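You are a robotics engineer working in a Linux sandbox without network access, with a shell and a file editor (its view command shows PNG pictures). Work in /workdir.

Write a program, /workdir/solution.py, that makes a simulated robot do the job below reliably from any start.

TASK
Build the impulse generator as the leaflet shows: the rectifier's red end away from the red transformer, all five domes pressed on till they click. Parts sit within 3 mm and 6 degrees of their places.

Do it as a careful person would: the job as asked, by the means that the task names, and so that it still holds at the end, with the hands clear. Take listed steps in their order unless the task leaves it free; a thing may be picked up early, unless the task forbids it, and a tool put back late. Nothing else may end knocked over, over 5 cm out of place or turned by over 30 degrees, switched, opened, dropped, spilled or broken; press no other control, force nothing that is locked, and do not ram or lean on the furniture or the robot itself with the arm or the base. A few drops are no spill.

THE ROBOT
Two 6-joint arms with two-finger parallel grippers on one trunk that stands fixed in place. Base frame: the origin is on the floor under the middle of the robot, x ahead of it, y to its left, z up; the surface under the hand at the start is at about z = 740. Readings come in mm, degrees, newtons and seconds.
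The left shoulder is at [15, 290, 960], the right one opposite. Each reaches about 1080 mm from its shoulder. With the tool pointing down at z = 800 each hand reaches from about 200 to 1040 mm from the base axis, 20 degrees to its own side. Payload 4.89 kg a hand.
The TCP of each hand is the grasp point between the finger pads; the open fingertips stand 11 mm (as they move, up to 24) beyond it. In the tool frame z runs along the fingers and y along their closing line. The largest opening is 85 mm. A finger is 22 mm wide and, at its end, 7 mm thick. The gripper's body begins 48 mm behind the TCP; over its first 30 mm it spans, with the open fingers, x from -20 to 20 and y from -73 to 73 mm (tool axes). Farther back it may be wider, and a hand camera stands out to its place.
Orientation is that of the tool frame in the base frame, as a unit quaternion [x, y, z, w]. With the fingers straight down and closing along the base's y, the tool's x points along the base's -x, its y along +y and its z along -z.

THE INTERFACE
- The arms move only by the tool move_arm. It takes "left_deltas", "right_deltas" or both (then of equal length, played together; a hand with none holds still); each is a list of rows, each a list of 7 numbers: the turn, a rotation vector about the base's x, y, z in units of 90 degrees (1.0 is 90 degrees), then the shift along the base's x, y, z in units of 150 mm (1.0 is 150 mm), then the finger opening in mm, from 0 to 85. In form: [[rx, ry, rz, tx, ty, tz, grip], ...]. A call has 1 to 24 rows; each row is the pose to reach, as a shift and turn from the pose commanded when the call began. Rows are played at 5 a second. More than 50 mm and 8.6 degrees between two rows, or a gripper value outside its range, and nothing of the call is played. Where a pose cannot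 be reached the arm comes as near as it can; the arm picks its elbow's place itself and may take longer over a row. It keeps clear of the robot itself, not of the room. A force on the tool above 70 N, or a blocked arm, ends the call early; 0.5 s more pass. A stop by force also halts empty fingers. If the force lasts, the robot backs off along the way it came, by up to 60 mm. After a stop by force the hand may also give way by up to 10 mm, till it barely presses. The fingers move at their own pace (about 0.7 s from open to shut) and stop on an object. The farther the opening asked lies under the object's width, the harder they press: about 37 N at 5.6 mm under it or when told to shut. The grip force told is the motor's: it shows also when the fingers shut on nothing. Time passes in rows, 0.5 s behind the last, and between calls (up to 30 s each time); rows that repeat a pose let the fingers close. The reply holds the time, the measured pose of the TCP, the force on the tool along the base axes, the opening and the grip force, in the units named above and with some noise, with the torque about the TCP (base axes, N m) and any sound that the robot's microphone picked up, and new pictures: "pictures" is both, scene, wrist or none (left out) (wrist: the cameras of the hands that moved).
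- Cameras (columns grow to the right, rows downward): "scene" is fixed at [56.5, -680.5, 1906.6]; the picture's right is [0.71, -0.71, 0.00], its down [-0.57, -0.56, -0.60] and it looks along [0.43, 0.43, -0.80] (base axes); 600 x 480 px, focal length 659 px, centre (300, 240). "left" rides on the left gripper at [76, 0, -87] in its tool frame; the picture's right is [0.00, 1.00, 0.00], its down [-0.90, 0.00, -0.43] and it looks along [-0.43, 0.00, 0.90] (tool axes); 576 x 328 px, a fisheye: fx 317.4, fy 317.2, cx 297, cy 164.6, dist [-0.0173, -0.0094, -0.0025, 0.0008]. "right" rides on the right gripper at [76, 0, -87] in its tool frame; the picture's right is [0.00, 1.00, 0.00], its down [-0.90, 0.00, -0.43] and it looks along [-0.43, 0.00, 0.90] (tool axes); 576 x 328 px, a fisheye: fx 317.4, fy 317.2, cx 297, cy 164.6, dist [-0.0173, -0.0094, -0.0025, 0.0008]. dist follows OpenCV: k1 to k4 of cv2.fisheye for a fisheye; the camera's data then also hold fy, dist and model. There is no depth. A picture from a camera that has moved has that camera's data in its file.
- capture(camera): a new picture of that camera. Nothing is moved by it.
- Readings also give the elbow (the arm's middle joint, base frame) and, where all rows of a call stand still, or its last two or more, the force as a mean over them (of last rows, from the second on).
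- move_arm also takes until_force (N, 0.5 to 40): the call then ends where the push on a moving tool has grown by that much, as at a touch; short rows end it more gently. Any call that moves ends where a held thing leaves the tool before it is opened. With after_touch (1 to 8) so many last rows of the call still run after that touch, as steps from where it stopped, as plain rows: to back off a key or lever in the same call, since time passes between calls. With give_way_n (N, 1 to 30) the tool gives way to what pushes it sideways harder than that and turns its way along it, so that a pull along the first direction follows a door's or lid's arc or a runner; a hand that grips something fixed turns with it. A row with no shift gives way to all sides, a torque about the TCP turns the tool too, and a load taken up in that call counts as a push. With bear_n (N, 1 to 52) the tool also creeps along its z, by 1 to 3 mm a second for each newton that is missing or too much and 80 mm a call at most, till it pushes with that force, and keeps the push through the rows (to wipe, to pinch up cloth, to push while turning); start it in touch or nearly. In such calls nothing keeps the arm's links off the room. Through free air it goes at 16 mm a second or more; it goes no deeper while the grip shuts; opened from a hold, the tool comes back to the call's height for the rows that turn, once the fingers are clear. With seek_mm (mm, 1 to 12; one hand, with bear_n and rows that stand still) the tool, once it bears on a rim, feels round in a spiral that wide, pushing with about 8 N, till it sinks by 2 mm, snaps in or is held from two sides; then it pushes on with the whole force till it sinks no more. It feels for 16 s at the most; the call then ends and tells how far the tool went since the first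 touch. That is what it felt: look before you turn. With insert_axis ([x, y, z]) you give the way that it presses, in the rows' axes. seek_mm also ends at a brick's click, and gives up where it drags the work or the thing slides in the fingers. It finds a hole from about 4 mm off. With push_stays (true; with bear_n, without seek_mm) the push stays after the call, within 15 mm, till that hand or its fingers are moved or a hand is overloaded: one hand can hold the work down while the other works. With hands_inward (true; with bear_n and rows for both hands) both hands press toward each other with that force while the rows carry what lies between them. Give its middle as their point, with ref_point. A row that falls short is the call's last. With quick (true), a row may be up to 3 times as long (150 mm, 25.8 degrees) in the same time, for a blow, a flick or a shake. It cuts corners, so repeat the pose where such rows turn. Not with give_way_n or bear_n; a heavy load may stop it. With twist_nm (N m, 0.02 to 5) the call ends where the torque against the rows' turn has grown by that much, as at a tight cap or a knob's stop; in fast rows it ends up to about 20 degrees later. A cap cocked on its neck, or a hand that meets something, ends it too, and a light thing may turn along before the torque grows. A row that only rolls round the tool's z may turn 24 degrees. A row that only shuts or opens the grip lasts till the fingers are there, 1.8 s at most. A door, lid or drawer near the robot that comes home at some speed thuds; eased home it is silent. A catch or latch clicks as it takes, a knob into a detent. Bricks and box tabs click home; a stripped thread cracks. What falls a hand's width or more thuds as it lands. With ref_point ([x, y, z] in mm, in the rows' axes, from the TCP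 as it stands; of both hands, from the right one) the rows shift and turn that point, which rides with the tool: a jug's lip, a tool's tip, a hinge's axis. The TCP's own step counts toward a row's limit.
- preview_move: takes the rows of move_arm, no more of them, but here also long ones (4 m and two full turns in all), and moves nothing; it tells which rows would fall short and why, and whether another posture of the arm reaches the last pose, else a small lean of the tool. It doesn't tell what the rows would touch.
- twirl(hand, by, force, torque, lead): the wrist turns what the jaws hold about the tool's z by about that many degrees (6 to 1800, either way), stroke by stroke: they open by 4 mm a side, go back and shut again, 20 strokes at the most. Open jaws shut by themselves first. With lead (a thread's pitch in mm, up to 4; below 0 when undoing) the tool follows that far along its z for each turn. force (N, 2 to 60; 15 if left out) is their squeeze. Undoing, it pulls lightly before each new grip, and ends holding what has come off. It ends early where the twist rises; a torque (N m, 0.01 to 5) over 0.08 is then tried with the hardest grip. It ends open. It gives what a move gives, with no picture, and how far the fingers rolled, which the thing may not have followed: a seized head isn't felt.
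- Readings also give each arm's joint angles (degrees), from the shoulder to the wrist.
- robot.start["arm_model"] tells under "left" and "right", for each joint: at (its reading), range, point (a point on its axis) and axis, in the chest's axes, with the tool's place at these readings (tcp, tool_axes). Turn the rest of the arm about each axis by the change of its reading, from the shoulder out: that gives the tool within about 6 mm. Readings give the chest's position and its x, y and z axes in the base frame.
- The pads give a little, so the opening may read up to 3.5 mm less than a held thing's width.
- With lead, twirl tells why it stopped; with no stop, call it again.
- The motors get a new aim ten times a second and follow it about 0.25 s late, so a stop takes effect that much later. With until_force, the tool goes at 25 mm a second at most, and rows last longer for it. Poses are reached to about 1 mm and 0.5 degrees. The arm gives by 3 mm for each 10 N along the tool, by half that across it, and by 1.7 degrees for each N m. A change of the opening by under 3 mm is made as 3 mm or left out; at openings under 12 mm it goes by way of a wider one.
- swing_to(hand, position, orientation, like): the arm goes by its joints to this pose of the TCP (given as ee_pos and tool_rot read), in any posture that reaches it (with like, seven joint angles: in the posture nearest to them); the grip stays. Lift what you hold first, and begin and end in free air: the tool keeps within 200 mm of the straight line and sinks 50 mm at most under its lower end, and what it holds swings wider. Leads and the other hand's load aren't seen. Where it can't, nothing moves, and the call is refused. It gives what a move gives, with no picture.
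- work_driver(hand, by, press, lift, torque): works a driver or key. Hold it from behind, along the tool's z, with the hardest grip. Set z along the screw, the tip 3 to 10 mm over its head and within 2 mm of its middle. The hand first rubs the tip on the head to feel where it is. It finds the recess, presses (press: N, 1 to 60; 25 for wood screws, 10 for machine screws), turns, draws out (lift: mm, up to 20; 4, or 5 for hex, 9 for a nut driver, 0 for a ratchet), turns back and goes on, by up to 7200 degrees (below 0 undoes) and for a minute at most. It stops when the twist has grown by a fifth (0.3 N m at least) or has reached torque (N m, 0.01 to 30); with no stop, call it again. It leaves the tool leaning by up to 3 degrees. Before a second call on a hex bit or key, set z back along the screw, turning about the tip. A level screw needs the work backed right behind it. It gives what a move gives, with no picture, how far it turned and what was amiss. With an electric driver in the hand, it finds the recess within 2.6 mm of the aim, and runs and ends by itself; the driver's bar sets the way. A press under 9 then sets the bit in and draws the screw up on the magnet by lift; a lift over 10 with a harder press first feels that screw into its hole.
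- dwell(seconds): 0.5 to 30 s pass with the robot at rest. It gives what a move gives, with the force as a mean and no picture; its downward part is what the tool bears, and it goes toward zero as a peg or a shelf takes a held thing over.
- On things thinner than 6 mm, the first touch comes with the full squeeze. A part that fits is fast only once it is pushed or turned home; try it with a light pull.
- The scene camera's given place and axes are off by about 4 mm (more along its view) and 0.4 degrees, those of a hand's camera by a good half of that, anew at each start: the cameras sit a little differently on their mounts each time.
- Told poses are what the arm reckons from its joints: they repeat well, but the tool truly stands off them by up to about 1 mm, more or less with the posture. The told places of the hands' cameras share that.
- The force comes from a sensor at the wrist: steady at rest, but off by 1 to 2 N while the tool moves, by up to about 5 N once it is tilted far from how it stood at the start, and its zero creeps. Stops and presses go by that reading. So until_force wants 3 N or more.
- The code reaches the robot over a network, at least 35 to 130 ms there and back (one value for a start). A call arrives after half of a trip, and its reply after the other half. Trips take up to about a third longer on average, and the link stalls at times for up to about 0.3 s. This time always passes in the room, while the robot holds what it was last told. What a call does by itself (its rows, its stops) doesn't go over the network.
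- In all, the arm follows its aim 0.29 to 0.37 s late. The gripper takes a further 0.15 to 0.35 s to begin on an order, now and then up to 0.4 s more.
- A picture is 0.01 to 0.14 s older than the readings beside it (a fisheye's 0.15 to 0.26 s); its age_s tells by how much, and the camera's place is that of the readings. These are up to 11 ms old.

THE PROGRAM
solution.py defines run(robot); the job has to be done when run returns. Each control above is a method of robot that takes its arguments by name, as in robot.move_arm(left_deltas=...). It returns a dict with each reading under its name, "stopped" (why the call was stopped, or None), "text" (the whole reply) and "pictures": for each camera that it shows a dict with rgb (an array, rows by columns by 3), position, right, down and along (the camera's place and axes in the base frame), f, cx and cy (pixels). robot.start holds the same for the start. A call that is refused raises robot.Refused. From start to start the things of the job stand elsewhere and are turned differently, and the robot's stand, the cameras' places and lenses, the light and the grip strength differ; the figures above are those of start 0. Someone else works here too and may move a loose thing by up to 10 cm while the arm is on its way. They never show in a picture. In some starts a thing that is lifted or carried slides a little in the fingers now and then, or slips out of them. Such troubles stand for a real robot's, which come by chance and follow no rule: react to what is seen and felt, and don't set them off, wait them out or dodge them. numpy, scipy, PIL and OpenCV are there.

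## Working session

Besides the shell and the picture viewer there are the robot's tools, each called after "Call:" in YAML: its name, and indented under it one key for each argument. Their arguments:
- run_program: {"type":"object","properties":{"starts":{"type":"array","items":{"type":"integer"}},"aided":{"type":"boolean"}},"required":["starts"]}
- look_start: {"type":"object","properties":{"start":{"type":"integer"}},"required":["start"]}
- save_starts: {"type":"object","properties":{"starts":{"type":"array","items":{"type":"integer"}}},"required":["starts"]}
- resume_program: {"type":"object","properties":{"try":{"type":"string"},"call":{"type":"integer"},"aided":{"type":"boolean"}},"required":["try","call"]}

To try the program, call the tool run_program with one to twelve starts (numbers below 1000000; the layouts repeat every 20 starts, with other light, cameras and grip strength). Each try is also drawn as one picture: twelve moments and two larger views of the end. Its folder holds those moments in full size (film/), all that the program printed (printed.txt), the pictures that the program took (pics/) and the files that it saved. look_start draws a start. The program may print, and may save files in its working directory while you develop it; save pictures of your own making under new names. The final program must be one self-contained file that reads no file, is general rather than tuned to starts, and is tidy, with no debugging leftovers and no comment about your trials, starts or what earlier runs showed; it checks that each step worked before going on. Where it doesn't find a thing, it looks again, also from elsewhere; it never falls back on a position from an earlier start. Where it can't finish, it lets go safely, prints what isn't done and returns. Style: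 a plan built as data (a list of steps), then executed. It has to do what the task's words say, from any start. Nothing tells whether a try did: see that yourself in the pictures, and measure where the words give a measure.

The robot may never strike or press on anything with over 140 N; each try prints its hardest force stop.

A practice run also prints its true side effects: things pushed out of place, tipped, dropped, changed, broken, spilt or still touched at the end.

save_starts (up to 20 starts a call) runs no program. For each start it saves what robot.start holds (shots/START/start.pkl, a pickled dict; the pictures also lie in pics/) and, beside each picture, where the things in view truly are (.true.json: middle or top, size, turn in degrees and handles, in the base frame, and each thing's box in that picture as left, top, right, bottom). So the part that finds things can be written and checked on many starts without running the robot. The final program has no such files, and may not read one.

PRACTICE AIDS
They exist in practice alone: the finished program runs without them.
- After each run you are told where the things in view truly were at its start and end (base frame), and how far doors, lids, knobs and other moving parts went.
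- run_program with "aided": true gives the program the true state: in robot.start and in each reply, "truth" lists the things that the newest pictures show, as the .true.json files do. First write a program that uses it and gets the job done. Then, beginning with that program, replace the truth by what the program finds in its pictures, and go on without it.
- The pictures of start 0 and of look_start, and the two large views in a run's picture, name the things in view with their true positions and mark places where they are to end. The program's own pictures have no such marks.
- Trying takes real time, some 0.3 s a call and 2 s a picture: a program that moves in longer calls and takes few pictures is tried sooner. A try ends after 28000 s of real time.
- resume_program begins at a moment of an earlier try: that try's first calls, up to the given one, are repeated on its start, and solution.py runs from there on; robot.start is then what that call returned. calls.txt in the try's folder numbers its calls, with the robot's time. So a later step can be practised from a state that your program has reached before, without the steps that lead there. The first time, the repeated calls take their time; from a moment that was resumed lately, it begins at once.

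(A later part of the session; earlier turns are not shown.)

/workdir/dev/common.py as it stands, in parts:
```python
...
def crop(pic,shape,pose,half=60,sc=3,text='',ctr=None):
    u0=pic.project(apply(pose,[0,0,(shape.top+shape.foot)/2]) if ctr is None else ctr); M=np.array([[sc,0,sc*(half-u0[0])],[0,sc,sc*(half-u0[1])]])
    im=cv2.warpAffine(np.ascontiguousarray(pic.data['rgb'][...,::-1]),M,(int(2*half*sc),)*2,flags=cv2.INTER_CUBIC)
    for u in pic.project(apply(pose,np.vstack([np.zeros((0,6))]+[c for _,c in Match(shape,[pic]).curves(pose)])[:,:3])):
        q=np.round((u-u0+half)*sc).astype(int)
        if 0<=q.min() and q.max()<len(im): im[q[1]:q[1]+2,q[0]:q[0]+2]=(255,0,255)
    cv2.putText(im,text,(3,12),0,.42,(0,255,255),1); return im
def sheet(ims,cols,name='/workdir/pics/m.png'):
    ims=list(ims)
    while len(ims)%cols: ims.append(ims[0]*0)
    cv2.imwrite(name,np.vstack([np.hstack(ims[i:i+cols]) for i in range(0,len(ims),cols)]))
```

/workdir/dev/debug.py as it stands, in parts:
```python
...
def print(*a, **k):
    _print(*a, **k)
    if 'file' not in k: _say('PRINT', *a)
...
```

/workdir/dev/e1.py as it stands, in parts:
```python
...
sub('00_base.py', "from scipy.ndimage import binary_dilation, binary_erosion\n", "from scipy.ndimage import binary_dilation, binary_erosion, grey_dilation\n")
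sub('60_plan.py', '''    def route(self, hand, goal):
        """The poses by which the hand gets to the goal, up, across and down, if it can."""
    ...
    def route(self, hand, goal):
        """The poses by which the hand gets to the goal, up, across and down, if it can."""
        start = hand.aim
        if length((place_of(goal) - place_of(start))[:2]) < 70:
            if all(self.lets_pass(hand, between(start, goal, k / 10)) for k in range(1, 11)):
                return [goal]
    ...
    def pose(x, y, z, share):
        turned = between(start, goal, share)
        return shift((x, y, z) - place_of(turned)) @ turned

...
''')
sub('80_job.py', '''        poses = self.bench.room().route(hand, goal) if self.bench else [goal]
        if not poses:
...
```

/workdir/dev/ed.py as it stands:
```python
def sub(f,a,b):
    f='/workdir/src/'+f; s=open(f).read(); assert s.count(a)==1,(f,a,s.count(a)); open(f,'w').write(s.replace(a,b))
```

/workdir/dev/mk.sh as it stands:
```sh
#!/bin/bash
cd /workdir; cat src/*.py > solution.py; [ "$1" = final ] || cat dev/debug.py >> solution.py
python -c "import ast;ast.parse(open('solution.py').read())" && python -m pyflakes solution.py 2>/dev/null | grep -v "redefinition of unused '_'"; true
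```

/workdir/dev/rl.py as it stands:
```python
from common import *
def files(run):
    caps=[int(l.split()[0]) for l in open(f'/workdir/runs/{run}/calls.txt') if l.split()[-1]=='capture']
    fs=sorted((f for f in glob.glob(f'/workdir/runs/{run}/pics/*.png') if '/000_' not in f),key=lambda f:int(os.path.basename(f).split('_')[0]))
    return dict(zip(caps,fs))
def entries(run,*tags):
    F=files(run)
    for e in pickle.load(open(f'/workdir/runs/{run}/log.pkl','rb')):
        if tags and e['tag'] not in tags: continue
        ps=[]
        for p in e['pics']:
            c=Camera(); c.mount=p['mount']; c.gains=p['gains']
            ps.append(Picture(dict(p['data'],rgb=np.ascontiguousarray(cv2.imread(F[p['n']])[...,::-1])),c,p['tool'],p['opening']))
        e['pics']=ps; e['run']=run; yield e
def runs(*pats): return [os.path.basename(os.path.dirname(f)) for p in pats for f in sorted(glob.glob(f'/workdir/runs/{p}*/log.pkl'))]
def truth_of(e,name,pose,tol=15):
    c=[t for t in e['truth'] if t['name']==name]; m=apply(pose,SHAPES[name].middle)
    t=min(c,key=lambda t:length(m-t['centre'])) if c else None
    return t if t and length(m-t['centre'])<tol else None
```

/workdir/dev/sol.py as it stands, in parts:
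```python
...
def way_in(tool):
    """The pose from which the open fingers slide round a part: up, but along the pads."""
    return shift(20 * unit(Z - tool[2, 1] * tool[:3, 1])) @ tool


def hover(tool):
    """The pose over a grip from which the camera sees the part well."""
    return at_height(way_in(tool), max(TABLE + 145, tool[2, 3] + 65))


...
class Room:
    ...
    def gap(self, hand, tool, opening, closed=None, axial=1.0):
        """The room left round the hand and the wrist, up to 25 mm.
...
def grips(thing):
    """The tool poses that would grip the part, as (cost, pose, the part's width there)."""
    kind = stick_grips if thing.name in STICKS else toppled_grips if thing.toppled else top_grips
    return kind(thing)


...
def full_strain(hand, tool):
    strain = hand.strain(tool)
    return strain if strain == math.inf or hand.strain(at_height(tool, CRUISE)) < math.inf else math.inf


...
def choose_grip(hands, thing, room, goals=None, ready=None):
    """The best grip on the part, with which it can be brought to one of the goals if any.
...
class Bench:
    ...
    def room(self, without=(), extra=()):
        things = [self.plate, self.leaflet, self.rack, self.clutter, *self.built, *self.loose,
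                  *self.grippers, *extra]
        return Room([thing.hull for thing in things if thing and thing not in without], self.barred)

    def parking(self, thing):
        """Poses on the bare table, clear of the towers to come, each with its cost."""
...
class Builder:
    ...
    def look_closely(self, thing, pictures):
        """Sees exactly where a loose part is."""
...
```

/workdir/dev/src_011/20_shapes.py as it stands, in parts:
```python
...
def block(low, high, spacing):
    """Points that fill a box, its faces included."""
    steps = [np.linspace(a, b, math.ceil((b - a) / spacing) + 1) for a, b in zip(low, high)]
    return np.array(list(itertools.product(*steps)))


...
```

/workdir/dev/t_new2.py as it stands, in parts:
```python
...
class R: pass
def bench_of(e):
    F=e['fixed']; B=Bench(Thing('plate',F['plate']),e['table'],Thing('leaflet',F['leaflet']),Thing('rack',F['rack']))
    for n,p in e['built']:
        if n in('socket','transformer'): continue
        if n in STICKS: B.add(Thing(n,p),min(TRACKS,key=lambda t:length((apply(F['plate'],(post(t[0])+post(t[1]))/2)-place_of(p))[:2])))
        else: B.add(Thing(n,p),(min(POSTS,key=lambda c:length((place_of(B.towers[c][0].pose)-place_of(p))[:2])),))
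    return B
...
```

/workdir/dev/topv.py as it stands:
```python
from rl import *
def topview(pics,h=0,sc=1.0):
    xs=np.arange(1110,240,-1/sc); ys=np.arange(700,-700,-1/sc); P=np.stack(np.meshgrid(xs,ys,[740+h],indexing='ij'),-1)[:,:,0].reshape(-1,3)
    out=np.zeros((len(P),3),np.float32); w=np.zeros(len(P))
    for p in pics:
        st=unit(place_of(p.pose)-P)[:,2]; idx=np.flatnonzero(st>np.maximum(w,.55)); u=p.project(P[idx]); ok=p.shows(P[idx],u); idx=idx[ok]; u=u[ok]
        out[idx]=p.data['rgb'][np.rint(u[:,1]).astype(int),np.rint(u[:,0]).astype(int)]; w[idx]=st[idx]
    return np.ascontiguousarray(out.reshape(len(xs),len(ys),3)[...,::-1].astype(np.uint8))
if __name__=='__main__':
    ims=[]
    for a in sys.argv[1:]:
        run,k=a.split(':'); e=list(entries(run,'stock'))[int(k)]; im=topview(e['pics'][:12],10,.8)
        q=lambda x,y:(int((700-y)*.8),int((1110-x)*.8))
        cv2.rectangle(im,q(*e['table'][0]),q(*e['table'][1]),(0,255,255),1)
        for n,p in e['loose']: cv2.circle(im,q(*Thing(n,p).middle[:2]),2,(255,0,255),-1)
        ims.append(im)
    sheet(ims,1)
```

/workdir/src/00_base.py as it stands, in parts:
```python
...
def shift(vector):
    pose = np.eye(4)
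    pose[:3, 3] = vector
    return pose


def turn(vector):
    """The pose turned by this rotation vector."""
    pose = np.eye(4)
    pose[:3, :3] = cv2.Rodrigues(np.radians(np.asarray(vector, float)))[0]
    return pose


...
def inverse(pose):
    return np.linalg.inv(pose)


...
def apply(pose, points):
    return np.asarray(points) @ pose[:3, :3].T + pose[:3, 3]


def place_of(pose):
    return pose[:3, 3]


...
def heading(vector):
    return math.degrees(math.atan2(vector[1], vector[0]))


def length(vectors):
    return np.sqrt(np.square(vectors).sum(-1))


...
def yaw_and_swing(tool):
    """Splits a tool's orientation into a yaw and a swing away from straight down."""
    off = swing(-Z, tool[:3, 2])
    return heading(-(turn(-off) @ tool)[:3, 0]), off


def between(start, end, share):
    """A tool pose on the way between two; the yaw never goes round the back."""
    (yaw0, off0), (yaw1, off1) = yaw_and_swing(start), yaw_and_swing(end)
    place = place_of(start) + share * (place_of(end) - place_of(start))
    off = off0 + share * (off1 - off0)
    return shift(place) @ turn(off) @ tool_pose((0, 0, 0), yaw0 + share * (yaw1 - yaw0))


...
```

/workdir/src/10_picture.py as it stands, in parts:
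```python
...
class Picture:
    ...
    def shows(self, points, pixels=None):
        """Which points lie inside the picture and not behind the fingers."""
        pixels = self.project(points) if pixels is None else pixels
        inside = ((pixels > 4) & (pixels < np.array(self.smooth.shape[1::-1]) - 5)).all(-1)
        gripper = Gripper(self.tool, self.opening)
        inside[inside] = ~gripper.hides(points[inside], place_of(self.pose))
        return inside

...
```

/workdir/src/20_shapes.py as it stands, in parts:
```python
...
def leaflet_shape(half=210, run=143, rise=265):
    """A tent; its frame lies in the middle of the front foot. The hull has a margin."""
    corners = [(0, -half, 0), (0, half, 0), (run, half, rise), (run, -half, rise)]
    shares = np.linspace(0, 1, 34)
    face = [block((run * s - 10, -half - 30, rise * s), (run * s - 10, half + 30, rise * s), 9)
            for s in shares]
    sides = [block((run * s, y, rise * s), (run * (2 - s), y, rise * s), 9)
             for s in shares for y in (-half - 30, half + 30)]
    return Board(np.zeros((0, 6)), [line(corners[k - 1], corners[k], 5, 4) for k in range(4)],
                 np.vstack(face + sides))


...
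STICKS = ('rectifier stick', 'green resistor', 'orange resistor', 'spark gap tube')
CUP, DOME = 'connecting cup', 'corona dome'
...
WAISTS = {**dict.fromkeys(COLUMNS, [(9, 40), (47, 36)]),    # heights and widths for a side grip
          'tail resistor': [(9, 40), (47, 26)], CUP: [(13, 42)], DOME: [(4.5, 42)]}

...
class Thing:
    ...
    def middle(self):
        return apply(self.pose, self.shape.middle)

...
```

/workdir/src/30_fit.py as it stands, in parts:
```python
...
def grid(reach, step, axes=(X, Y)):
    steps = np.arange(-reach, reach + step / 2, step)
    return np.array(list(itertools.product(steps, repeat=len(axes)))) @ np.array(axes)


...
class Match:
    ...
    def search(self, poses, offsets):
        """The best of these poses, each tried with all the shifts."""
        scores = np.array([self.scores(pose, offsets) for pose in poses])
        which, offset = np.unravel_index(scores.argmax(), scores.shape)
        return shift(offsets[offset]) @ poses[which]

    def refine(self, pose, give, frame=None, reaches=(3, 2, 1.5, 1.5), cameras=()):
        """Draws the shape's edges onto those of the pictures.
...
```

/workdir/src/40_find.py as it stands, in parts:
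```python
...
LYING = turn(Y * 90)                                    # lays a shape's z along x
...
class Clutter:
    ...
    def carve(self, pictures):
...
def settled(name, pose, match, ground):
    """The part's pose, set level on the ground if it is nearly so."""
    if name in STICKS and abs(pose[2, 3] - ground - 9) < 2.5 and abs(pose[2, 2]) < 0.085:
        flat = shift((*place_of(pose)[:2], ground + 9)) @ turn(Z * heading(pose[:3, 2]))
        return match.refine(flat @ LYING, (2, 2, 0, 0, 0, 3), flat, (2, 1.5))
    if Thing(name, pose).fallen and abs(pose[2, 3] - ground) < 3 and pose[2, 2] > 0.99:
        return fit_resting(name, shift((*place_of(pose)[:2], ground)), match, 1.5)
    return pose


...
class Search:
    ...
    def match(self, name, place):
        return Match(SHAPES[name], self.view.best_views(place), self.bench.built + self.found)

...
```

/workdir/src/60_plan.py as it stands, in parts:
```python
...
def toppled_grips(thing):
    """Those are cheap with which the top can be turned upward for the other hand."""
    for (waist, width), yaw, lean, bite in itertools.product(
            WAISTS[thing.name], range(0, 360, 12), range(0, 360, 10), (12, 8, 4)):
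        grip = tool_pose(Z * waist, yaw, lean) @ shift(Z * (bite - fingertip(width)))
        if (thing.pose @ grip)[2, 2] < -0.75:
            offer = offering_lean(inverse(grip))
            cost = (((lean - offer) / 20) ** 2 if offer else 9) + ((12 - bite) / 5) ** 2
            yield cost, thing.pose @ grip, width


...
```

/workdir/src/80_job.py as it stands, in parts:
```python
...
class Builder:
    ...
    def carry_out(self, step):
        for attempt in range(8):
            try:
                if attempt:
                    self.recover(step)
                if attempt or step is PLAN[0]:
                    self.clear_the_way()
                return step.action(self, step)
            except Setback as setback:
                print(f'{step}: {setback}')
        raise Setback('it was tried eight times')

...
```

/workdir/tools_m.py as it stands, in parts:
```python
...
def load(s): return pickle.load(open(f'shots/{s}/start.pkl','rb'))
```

```bash
cd /workdir/dev; cat > t_2201.py <<'EOF'
from t_new2 import *
es=list(entries('021_start2201','stock')); e=es[-1]; B=bench_of(e); B.loose=[Thing(*x) for x in e['loose']]
for x in es[2:]:
    t=[Thing(*y) for y in x['loose'] if y[0]==CUP and y[1][0,3]>850][0]; print(len(x['pics']),t.middle.round(1),t.pose[:3,2].round(2))
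print([t for t in e['truth'] if t['name']==CUP and t['centre'][0]>850])
print(place_of(B.leaflet.pose),heading(B.leaflet.pose[:3,0]),apply(inverse(B.leaflet.pose),t.hull).max(0))
ps=sorted([p for x in es[-3:] for p in x['pics'] if p.shows(t.middle[None])[0]],key=lambda p:length(place_of(p.pose)-t.middle))[:6]
sheet([crop(p,t.shape,t.pose,50,4) for p in ps],3)
EOF
python t_2201.py
```

```text
12 [886.5 -35.  766.9] [-0.85 -0.02  0.52]
12 [887.  -35.5 766.3] [-0.84  0.03  0.54]
12 [886.  -35.5 766.7] [-0.84  0.02  0.54]
12 [886.3 -34.6 767.5] [-0.85 -0.01  0.52]
12 [886.2 -35.6 766.9] [-0.83  0.02  0.55]
12 [886.1 -35.5 766.7] [-0.84  0.03  0.54]
12 [886.5 -34.4 766.7] [-0.85 -0.04  0.52]
12 [886.2 -35.4 767. ] [-0.84  0.02  0.54]
12 [886.2 -35.4 766.6] [-0.84  0.03  0.54]
[{'name': 'connecting cup', 'centre': [887.0, -34.0, 766.0], 'size': [42.0, 42.0, 34.0], 'yaw': -22.0, 'tilt': 58, 'foot_top_z': [737.0, 796.0]}]
[ 896.76476701 -129.63547675  740.        ] 2.1703464748741945 [ 18.04284286 116.11877274  49.26974036]
```

View /workdir/pics/m.png

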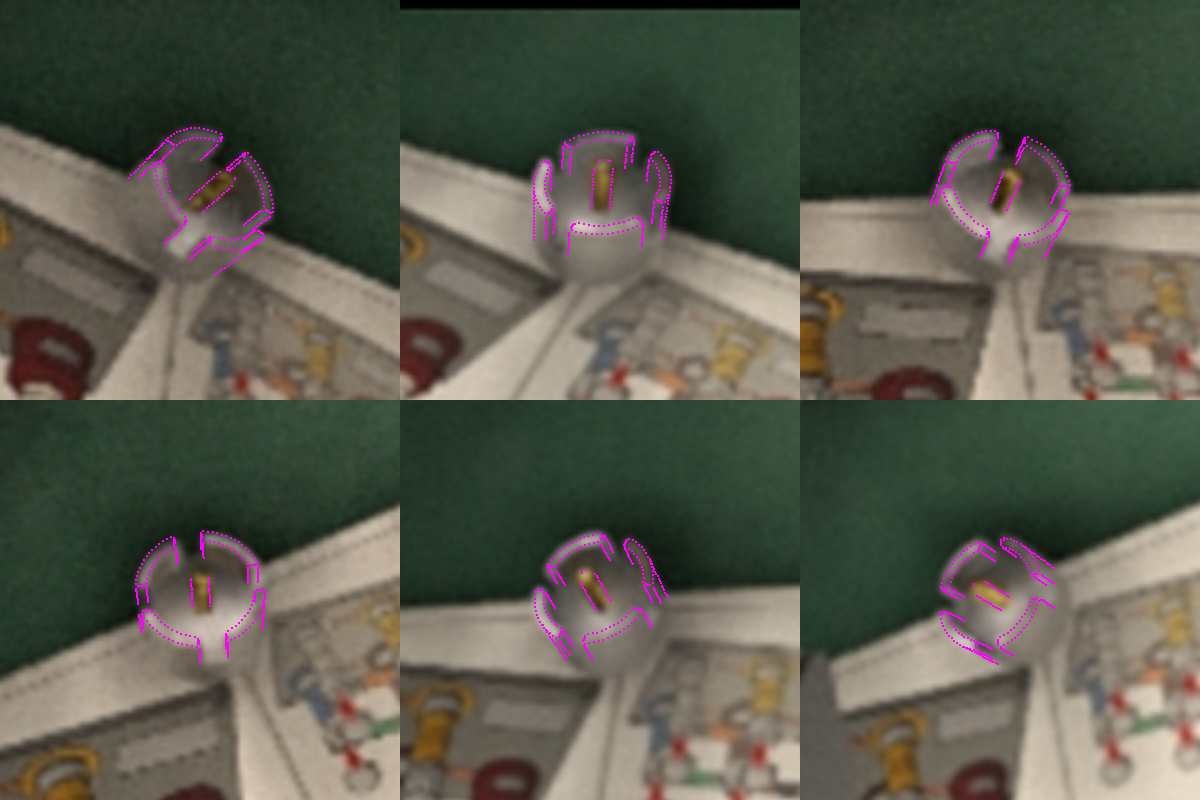

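```bash
cd /workdir/dev; cat > t_2201.py <<'EOF'
from t_new2 import *
import rl
def raw(run,tag): return [e for e in pickle.load(open(f'/workdir/runs/{run}/log.pkl','rb')) if e['tag']==tag]
def setup(run,k):
    e=raw(run,'stock')[k]; B=bench_of(e); B.loose=[Thing(*x) for x in e['loose']]
    B.clutter.solid=np.unpackbits(e['clutter'])[:B.clutter.solid.size].reshape(B.clutter.solid.shape).astype(bool); B.clutter.carve([])
    r=R(); r.start=pickle.load(open('/workdir/shots/0/start.pkl','rb')); b=Builder(r); b.bench=B
    for h in b.hands: h.aim=h.home
    return b,B,e
if __name__=='__main__':
  for run in ('021_start2201','020_start2102'):
    b,B,e=setup(run,-1); t=[t for t in B.loose if t.fallen][0]; room=B.room([t]); print(run,t.middle,t.pose[:3,2],apply(inverse(B.leaflet.pose),t.hull).max(0))
    res=[]
    for c,tool,w in grips(t):
        for h in b.hands:
            s=full_strain(h,tool)
            if s<math.inf: res.append((min(g:=[round(float(room.gap(h,p,w+5,w,axial=8)),1) for p in (tool,way_in(tool),between(way_in(tool),hover(tool),.4),hover(tool))]),g,round(c,1),round(s,1),h.side,np.r_[yaw_and_swing(tool)].round().tolist(),w,bool(room.route(h,hover(tool)))))
    for x in sorted(res,key=lambda x:-x[0])[:6]: print('  ',x)
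    print(len(res),choose_grip(b.hands,t,room).cost,choose_grip(b.hands,t,room,B.parking(t)).cost)
EOF
python t_2201.py
```

```text
021_start2201 [886.21235337 -35.40497477 766.63113058] [-0.84053085  0.02840567  0.54101849] [ 18.04284286 116.11877274  49.26974036]
   (-0.1, [-0.1, 4.2, 25.0, 25.0], 9.6, np.float64(4.1), 'right', [155.0, 21.0, -22.0, 0.0], 42, True)
   (-0.2, [-0.2, 2.7, 25.0, 25.0], 11.6, np.float64(5.6), 'left', [-148.0, -31.0, -25.0, 0.0], 42, True)
   (-0.2, [-0.2, 5.9, 23.4, 25.0], 11.6, np.float64(4.3), 'left', [29.0, -37.0, -16.0, 0.0], 42, True)
   (-0.3, [-0.3, 11.4, 23.2, 25.0], 11.6, np.float64(5.0), 'left', [-153.0, -20.0, -31.0, 0.0], 42, True)
   (-0.4, [-0.4, 7.7, 25.0, 25.0], 11.6, np.float64(4.1), 'right', [-27.0, 39.0, -7.0, 0.0], 42, True)
   (-0.7, [-0.7, 4.4, 23.0, 25.0], 9.6, np.float64(2.9), 'left', [18.0, -32.0, -2.0, 0.0], 42, True)
180 30.0 30.0
020_start2102 [ 756.11218169 -170.4064838   760.82710082] [0.37410731 0.92700904 0.0264191 ] [  6.91501942 -31.32260515  42.22367091]
   (-0.1, [-0.1, 0.9, 19.6, 25.0], 0.1, np.float64(1.5), 'left', [68.0, -4.0, -14.0, 0.0], 42, True)
   (-0.1, [-0.1, 0.9, 19.6, 25.0], 0.1, np.float64(0.9), 'right', [68.0, -4.0, -14.0, 0.0], 42, True)
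   (-0.4, [-0.1, -0.4, 15.6, 25.0], 9.6, np.float64(3.3), 'left', [64.0, -32.0, -2.0, 0.0], 42, True)
   (-0.4, [-0.1, -0.4, 15.6, 25.0], 9.6, np.float64(2.8), 'right', [64.0, -32.0, -2.0, 0.0], 42, True)
   (-0.7, [-0.7, 0.6, 6.0, 25.0], 11.6, np.float64(3.3), 'left', [-117.0, -27.0, -17.0, 0.0], 42, True)
   (-0.7, [-0.7, 0.6, 6.0, 25.0], 11.6, np.float64(4.2), 'right', [-117.0, -27.0, -17.0, 0.0], 42, True)
366 30.0 30.0
```

```bash
cd /workdir/dev; cat > e2.py <<'EOF'
from ed import sub
sub('20_shapes.py', '''    """A tent; its frame lies in the middle of the front foot. The hull has a margin."""
''', '''    """A tent; its frame lies in the middle of the front foot. The hull's margin grows upward."""
''')
sub('20_shapes.py', '''    face = [block((run * s - 10, -half - 30, rise * s), (run * s - 10, half + 30, rise * s), 9)
            for s in shares]
''', '''    face = [block((x, -half - 30, z), (x, half + 30, z), 9)
            for x, z in zip(run * shares - np.minimum(24 * shares - 2, 10), rise * shares)]
''')
sub('20_shapes.py', "CUP: [(13, 42)]", "CUP: [(13, 42), (20, 42), (6, 42)]")
sub('60_plan.py', '''    for (waist, width), yaw, lean, bite in itertools.product(
            WAISTS[thing.name], range(0, 360, 12), range(0, 360, 10), (12, 8, 4)):
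''', '''    for (rank, (waist, width)), yaw, lean, bite in itertools.product(
            enumerate(WAISTS[thing.name]), range(0, 360, 12), range(0, 360, 10), (12, 8, 4)):
''')
sub('60_plan.py', "            yield cost, thing.pose @ grip, width\n", "            yield cost + 3 * (rank > 0), thing.pose @ grip, width\n")
sub('40_find.py', '''    if name in STICKS and abs(pose[2, 3] - ground - 9) < 2.5 and abs(pose[2, 2]) < 0.085:
        flat = shift((*place_of(pose)[:2], ground + 9)) @ turn(Z * heading(pose[:3, 2]))
        return match.refine(flat @ LYING, (2, 2, 0, 0, 0, 3), flat, (2, 1.5))
''', '''    sunk = ground + 9 - pose[2, 3]
    if name in STICKS and sunk > -2.5 and abs(pose[2, 2]) < 0.085 + max(sunk, 0) / 80:
        flat = shift(place_of(pose) + Z * sunk) @ turn(Z * heading(pose[:3, 2]))
        pose = match.search([flat @ LYING], grid(max(sunk, 0) // 1.5, 1))
        return match.refine(pose, (2, 2, 0, 0, 0, 3), flat, (2, 1.5))
''')
EOF
python e2.py; python t_2201.py
cat > t_flat.py <<'EOF'
from t_2201 import *
for run in runs('021'):
    st=raw(run,'stock')
    for e in entries(run,'close'):
        if e['name'] not in STICKS: continue
        k=max(i for i,s in enumerate(st) if s['call']<=e['call']); b,B,_=setup(run,k); t=Thing(e['name'],e['before']); B.loose=[x for x in B.loose if x.name!=t.name and x.name in (*STICKS,DOME)]+[t]
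        tr=truth_of(e,t.name,e['pose'])
        try: b.look_closely(t,e['pics'])
        except Setback as x: print(x)
        if tr: print(run,t.name[:5],len(e['pics']),(Thing(t.name,e['pose']).middle-tr['centre']).round(1),'->',(t.middle-tr['centre']).round(1),round(t.pose[2,2],2))
EOF
python t_flat.py
```

```text
021_start2201 [886.21235337 -35.40497477 766.63113058] [-0.84053085  0.02840567  0.54101849] [ 18.04284286 116.11877274  49.26974036]
   (8.0, [8.0, 13.6, 25.0, 25.0], 14.6, np.float64(4.1), 'right', [-27.0, 39.0, -7.0, 0.0], 42, True)
   (8.0, [8.0, 15.6, 25.0, 25.0], 14.6, np.float64(2.3), 'right', [-20.0, 29.0, -3.0, 0.0], 42, True)
   (7.9, [7.9, 18.6, 25.0, 25.0], 14.6, np.float64(1.2), 'right', [-14.0, 19.0, 0.0, -0.0], 42, True)
   (7.7, [7.7, 21.2, 25.0, 25.0], 14.6, np.float64(4.1), 'right', [155.0, 21.0, -22.0, 0.0], 42, True)
   (5.6, [5.6, 14.5, 25.0, 25.0], 12.6, np.float64(1.2), 'right', [-14.0, 19.0, 0.0, -0.0], 42, True)
   (5.3, [5.3, 13.4, 25.0, 25.0], 12.6, np.float64(2.3), 'right', [-20.0, 29.0, -3.0, 0.0], 42, True)
537 13.150860251566419 14.662392905399571
020_start2102 [ 756.11218169 -170.4064838   760.82710082] [0.37410731 0.92700904 0.0264191 ] [  6.91501942 -31.32260515  42.22367091]
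   (2.3, [2.3, 2.7, 12.5, 25.0], 5.6, np.float64(1.6), 'left', [68.0, -4.0, -14.0, 0.0], 42, True)
   (2.3, [2.3, 2.7, 12.5, 25.0], 5.6, np.float64(0.9), 'right', [68.0, -4.0, -14.0, 0.0], 42, True)
   (1.4, [1.4, 5.6, 9.7, 25.0], 14.6, np.float64(2.3), 'right', [-112.0, 19.0, -11.0, 0.0], 42, True)
   (1.4, [1.4, 8.9, 14.2, 25.0], 14.6, np.float64(1.5), 'right', [-112.0, 10.0, -7.0, 0.0], 42, True)
   (1.4, [1.4, 8.9, 14.2, 25.0], 5.6, np.float64(0.7), 'right', [68.0, 10.0, -7.0, 0.0], 42, True)
   (1.4, [1.4, 5.6, 9.7, 25.0], 5.6, np.float64(1.6), 'right', [68.0, 19.0, -11.0, 0.0], 42, True)
1094 9.794378385764302 10.57547777688701
021_start2201 orang 2 [-0.3 -1.2  0. ] -> [-0.3 -1.2  0. ] 0.0
021_start2203 recti 2 [ 0.5 -0.4  0. ] -> [ 0.5 -0.4  0. ] 0.0
021_start2203 green 2 [-0.5  0.   0. ] -> [-0.5  0.   0. ] 0.0
021_start2203 recti 2 [ 1.2 -0.   0. ] -> [ 1.2 -0.   0. ] 0.0
021_start2203 recti 2 [ 0.8  0.8 -7.1] -> [-0.1  0.3  0. ] 0.0
021_start2203 recti 2 [ 0.4  0.4 -7. ] -> [-0.2  0.3  0. ] 0.0
021_start2203 recti 2 [  1.6   0.9 -10.6] -> [-0.1  0.2  0. ] 0.0
021_start2203 recti 2 [ 1.3  0.9 -9.6] -> [-0.2  0.5  0. ] 0.0
021_start2203 recti 2 [ 1.6  1.1 -8.7] -> [-0.2  0.6  0. ] 0.0
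021_start2203 recti 2 [ 0.6 -0.7  0. ] -> [ 0.6 -0.7  0. ] 0.0
021_start2203 green 2 [0.1 0.6 0. ] -> [0.1 0.6 0. ] 0.0
021_start2203 spark 2 [ 0.6 -0.1  0. ] -> [ 0.6 -0.1  0. ] 0.0
021_start2203 orang 2 [ 0.2 -0.5  0. ] -> [ 0.2 -0.5  0. ] 0.0
021_start300 spark 2 [0.2 0.2 0. ] -> [0.2 0.2 0. ] 0.0
021_start300 recti 2 [0.1 0.6 0. ] -> [0.1 0.6 0. ] 0.0
021_start300 green 2 [ 0.  -0.1  0. ] -> [ 0.  -0.1  0. ] 0.0
021_start300 spark 2 [-0.   0.1  0. ] -> [-0.   0.1  0. ] 0.0
021_start300 orang 2 [0.4 0.2 0. ] -> [0.4 0.2 0. ] 0.0
021_start305 green 2 [-0.  -0.1  0. ] -> [-0.  -0.1  0. ] 0.0
021_start305 recti 2 [-0.4 -0.3 -1.2] -> [-0.4 -0.3 -1.2] 0.35
021_start305 recti 2 [-0.3 -0.7  0. ] -> [-0.3 -0.7  0. ] 0.0
021_start305 green 2 [ 0.3 -0.6  0. ] -> [ 0.3 -0.6  0. ] 0.0
021_start305 spark 2 [ 0.3 -0.5  0. ] -> [ 0.3 -0.5  0. ] 0.0
021_start305 orang 2 [ 0.4 -0.5  0. ] -> [ 0.4 -0.5  0. ] 0.0
021_start306 spark 2 [-0.6  0.3  0. ] -> [-0.6  0.3  0. ] 0.0
021_start306 orang 2 [-0.6  0.4  0. ] -> [-0.6  0.4  0. ] 0.0
021_start306 recti 2 [ 0.6 -0.1  0. ] -> [ 0.6 -0.1  0. ] 0.0
021_start306 green 2 [-0.4  0.4  0. ] -> [-0.4  0.4  0. ] 0.0
021_start306 spark 2 [ 0.3  0.3 -3.4] -> [ 0.8 -0.5  0. ] 0.0
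021_start306 orang 2 [-0.6  0.2  0. ] -> [-0.6  0.2  0. ] 0.0
021_start317 spark 2 [0.1 0.4 0. ] -> [0.1 0.4 0. ] 0.0
021_start317 spark 2 [ 0.2  0.1 -0.8] -> [ 0.2  0.1 -0.8] 0.2
021_start317 recti 2 [-0.2  1.3 -0.2] -> [-0.2  1.3 -0.3] 0.3
021_start317 green 2 [0.4 0.3 0. ] -> [0.4 0.3 0. ] 0.0
021_start317 spark 2 [0.4 0.1 0. ] -> [0.4 0.1 0. ] 0.0
021_start317 orang 2 [ 0.1 -0.1  0. ] -> [ 0.1 -0.1  0. ] 0.0
```

```bash
cd /workdir/dev; cat > e3.py <<'EOF'
from ed import sub
sub('80_job.py', "        for attempt in range(8):\n", "        for attempt in range(10):\n")
sub('80_job.py', "it was tried eight times", "the step was tried ten times")
EOF
python e3.py; cd ..; bash dev/mk.sh; cat src/*.py | awk '{print length}' | sort -n | uniq -c | tail -12; cat src/10_picture.py
```

```text
     17 95
     22 96
     17 97
     12 98
     18 99
     12 100
      8 101
      5 102
      6 103
      3 104
      2 105
      1 107

# ------------------------------------------------------------------ pictures

TABLE_TINT = np.exp([-0.40, 0.0, -0.18])    # the table's red, green and blue in white light
PAINTS = {                                  # ranges of hue, saturation and value
    'table': ((125, 175), (0.19, 0.55), (12, 300)),
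    'grey': ((0, 360), (-1, 0.17), (45, 300)),
    'black': ((0, 360), (-1, 0.2), (-9, 105)),
    'yellow': ((35, 64), (0.45, 2), (45, 300)),
    'brass': ((30, 62), (0.19, 0.68), (45, 300)),
    'pale brass': ((22, 64), (0.12, 0.6), (60, 300)),
    'glass': ((0, 360), (-1, 0.24), (55, 300)),
    'blue': ((195, 240), (0.35, 2), (25, 300)),
    'red': ((-20, 9), (0.4, 2), (35, 300)),
    'brown': ((-25, 20), (0.13, 0.75), (15, 190)),
    'orange': ((10, 27), (0.45, 2), (60, 300)),
    'green': ((120, 143), (0.38, 2), (35, 300)),
    'wood': ((20, 42), (0.33, 0.75), (35, 300)),
}


class Camera:
    """What is learnt about a hand's camera: its mount's error and its colour cast."""

    def __init__(self):
        self.mount = np.zeros(6)
        self.gains = np.ones(3, np.float32)

    def balance(self, pictures):
        pixels = np.concatenate([p.smooth[::3, ::3].reshape(-1, 3) for p in pictures]) + 4
        tint = pixels / pixels[:, 1:2]
        table = ((tint[:, 0] > 0.55) & (tint[:, 0] < 0.83) & (tint[:, 2] > 0.68)
                 & (tint[:, 2] < 0.95) & (pixels[:, 1] > 40) & (pixels[:, 1] < 170))
        if table.any():
            self.gains = (TABLE_TINT / np.median(tint[table], axis=0)).astype(np.float32)


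class Picture:
    """A fisheye picture from a hand, with the tool's pose and opening at that time."""

    def __init__(self, data, camera, tool, opening):
        self.data, self.camera, self.tool, self.opening = data, camera, tool, opening
        self.paints = {}
        self.smooth = cv2.GaussianBlur(data['rgb'].astype(np.float32), (0, 0), 0.7)
        left, _, right = np.linalg.svd(np.array([data['right'], data['down'], data['along']]).T)
        self.told = shift(data['position'])
        self.told[:3, :3] = left @ right

    @property
    def pose(self):
        return self.told @ nudge(self.camera.mount)

    def project(self, points):
        data = self.data
        x, y, z = np.moveaxis(apply(inverse(self.pose), points), -1, 0)
        radius = np.hypot(x, y) + 1e-9
        angle = np.arctan2(radius, z)
        scale = angle * np.polyval([*data['dist'][::-1], 1], angle * angle) / radius
        return np.stack([data['cx'] + data['f'] * scale * x,
                         data['cy'] + data['fy'] * scale * y], -1)

    def shows(self, points, pixels=None):
        """Which points lie inside the picture and not behind the fingers."""
        pixels = self.project(points) if pixels is None else pixels
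        inside = ((pixels > 4) & (pixels < np.array(self.smooth.shape[1::-1]) - 5)).all(-1)
        gripper = Gripper(self.tool, self.opening)
        inside[inside] = ~gripper.hides(points[inside], place_of(self.pose))
        return inside

    def colours(self, pixels):
        return sample(self.smooth, pixels) * self.camera.gains

    @cached_property
    def grain(self):
        """At each pixel, the edge's direction (its angle doubled), whatever its contrast."""
        dx, dy = (cv2.Sobel(self.smooth, -1, k, 1 - k, scale=1 / 8) for k in (1, 0))
        xx, xy, yy = (dx * dx).sum(2), (dx * dy).sum(2), (dy * dy).sum(2)
        return np.dstack([xx - yy, 2 * xy]) / (xx + yy + 6.0 ** 2)[..., None]

    def covered(self, things):
        """Which pixels these things take up."""
        mask = np.zeros(self.smooth.shape[:2], np.uint8)
        for thing in things:
            cv2.fillConvexPoly(mask, cv2.convexHull(np.int32(self.project(thing.hull))), 1)
        return mask > 0

    def paint(self, name):
        """For each pixel, how well it fits this paint (0 to 255); 'edges' counts as one."""
        if name == 'edges':
            return (255 * length(self.grain)).astype(np.uint8)
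        if name not in self.paints:
            hue, saturation, value = cv2.split(
                cv2.cvtColor(self.smooth * self.camera.gains + 4, cv2.COLOR_RGB2HSV))
            (hue_from, hue_to), (pale, deep), (dark, bright) = PAINTS[name]
            middle, half = (hue_from + hue_to) / 2, (hue_to - hue_from) / 2
            glare = np.clip((self.smooth.max(-1) - 238) / 12, 0, 1)     # it pales and shifts a hue
            inside = [(half + 12 * glare - np.abs(wrap(hue - middle))) / 6 + (half == 180),
                      (saturation - pale * (1 - 0.4 * glare)) / 0.07, (deep - saturation) / 0.07,
                      (value - dark) / 16, (bright - value) / 16]
            self.paints[name] = (255 * np.clip(np.min(inside, axis=0) + 0.5, 0, 1)).astype(np.uint8)
        return self.paints[name]


def sample(image, pixels):
    """The image's values at these places, between its pixels too."""
    grid = pixels.reshape(-1, pixels.shape[-2], 2).astype(np.float32)
    values = cv2.remap(image, grid, None, cv2.INTER_LINEAR, borderMode=cv2.BORDER_REPLICATE)
    return values.reshape(pixels.shape[:-1] + image.shape[2:])
```

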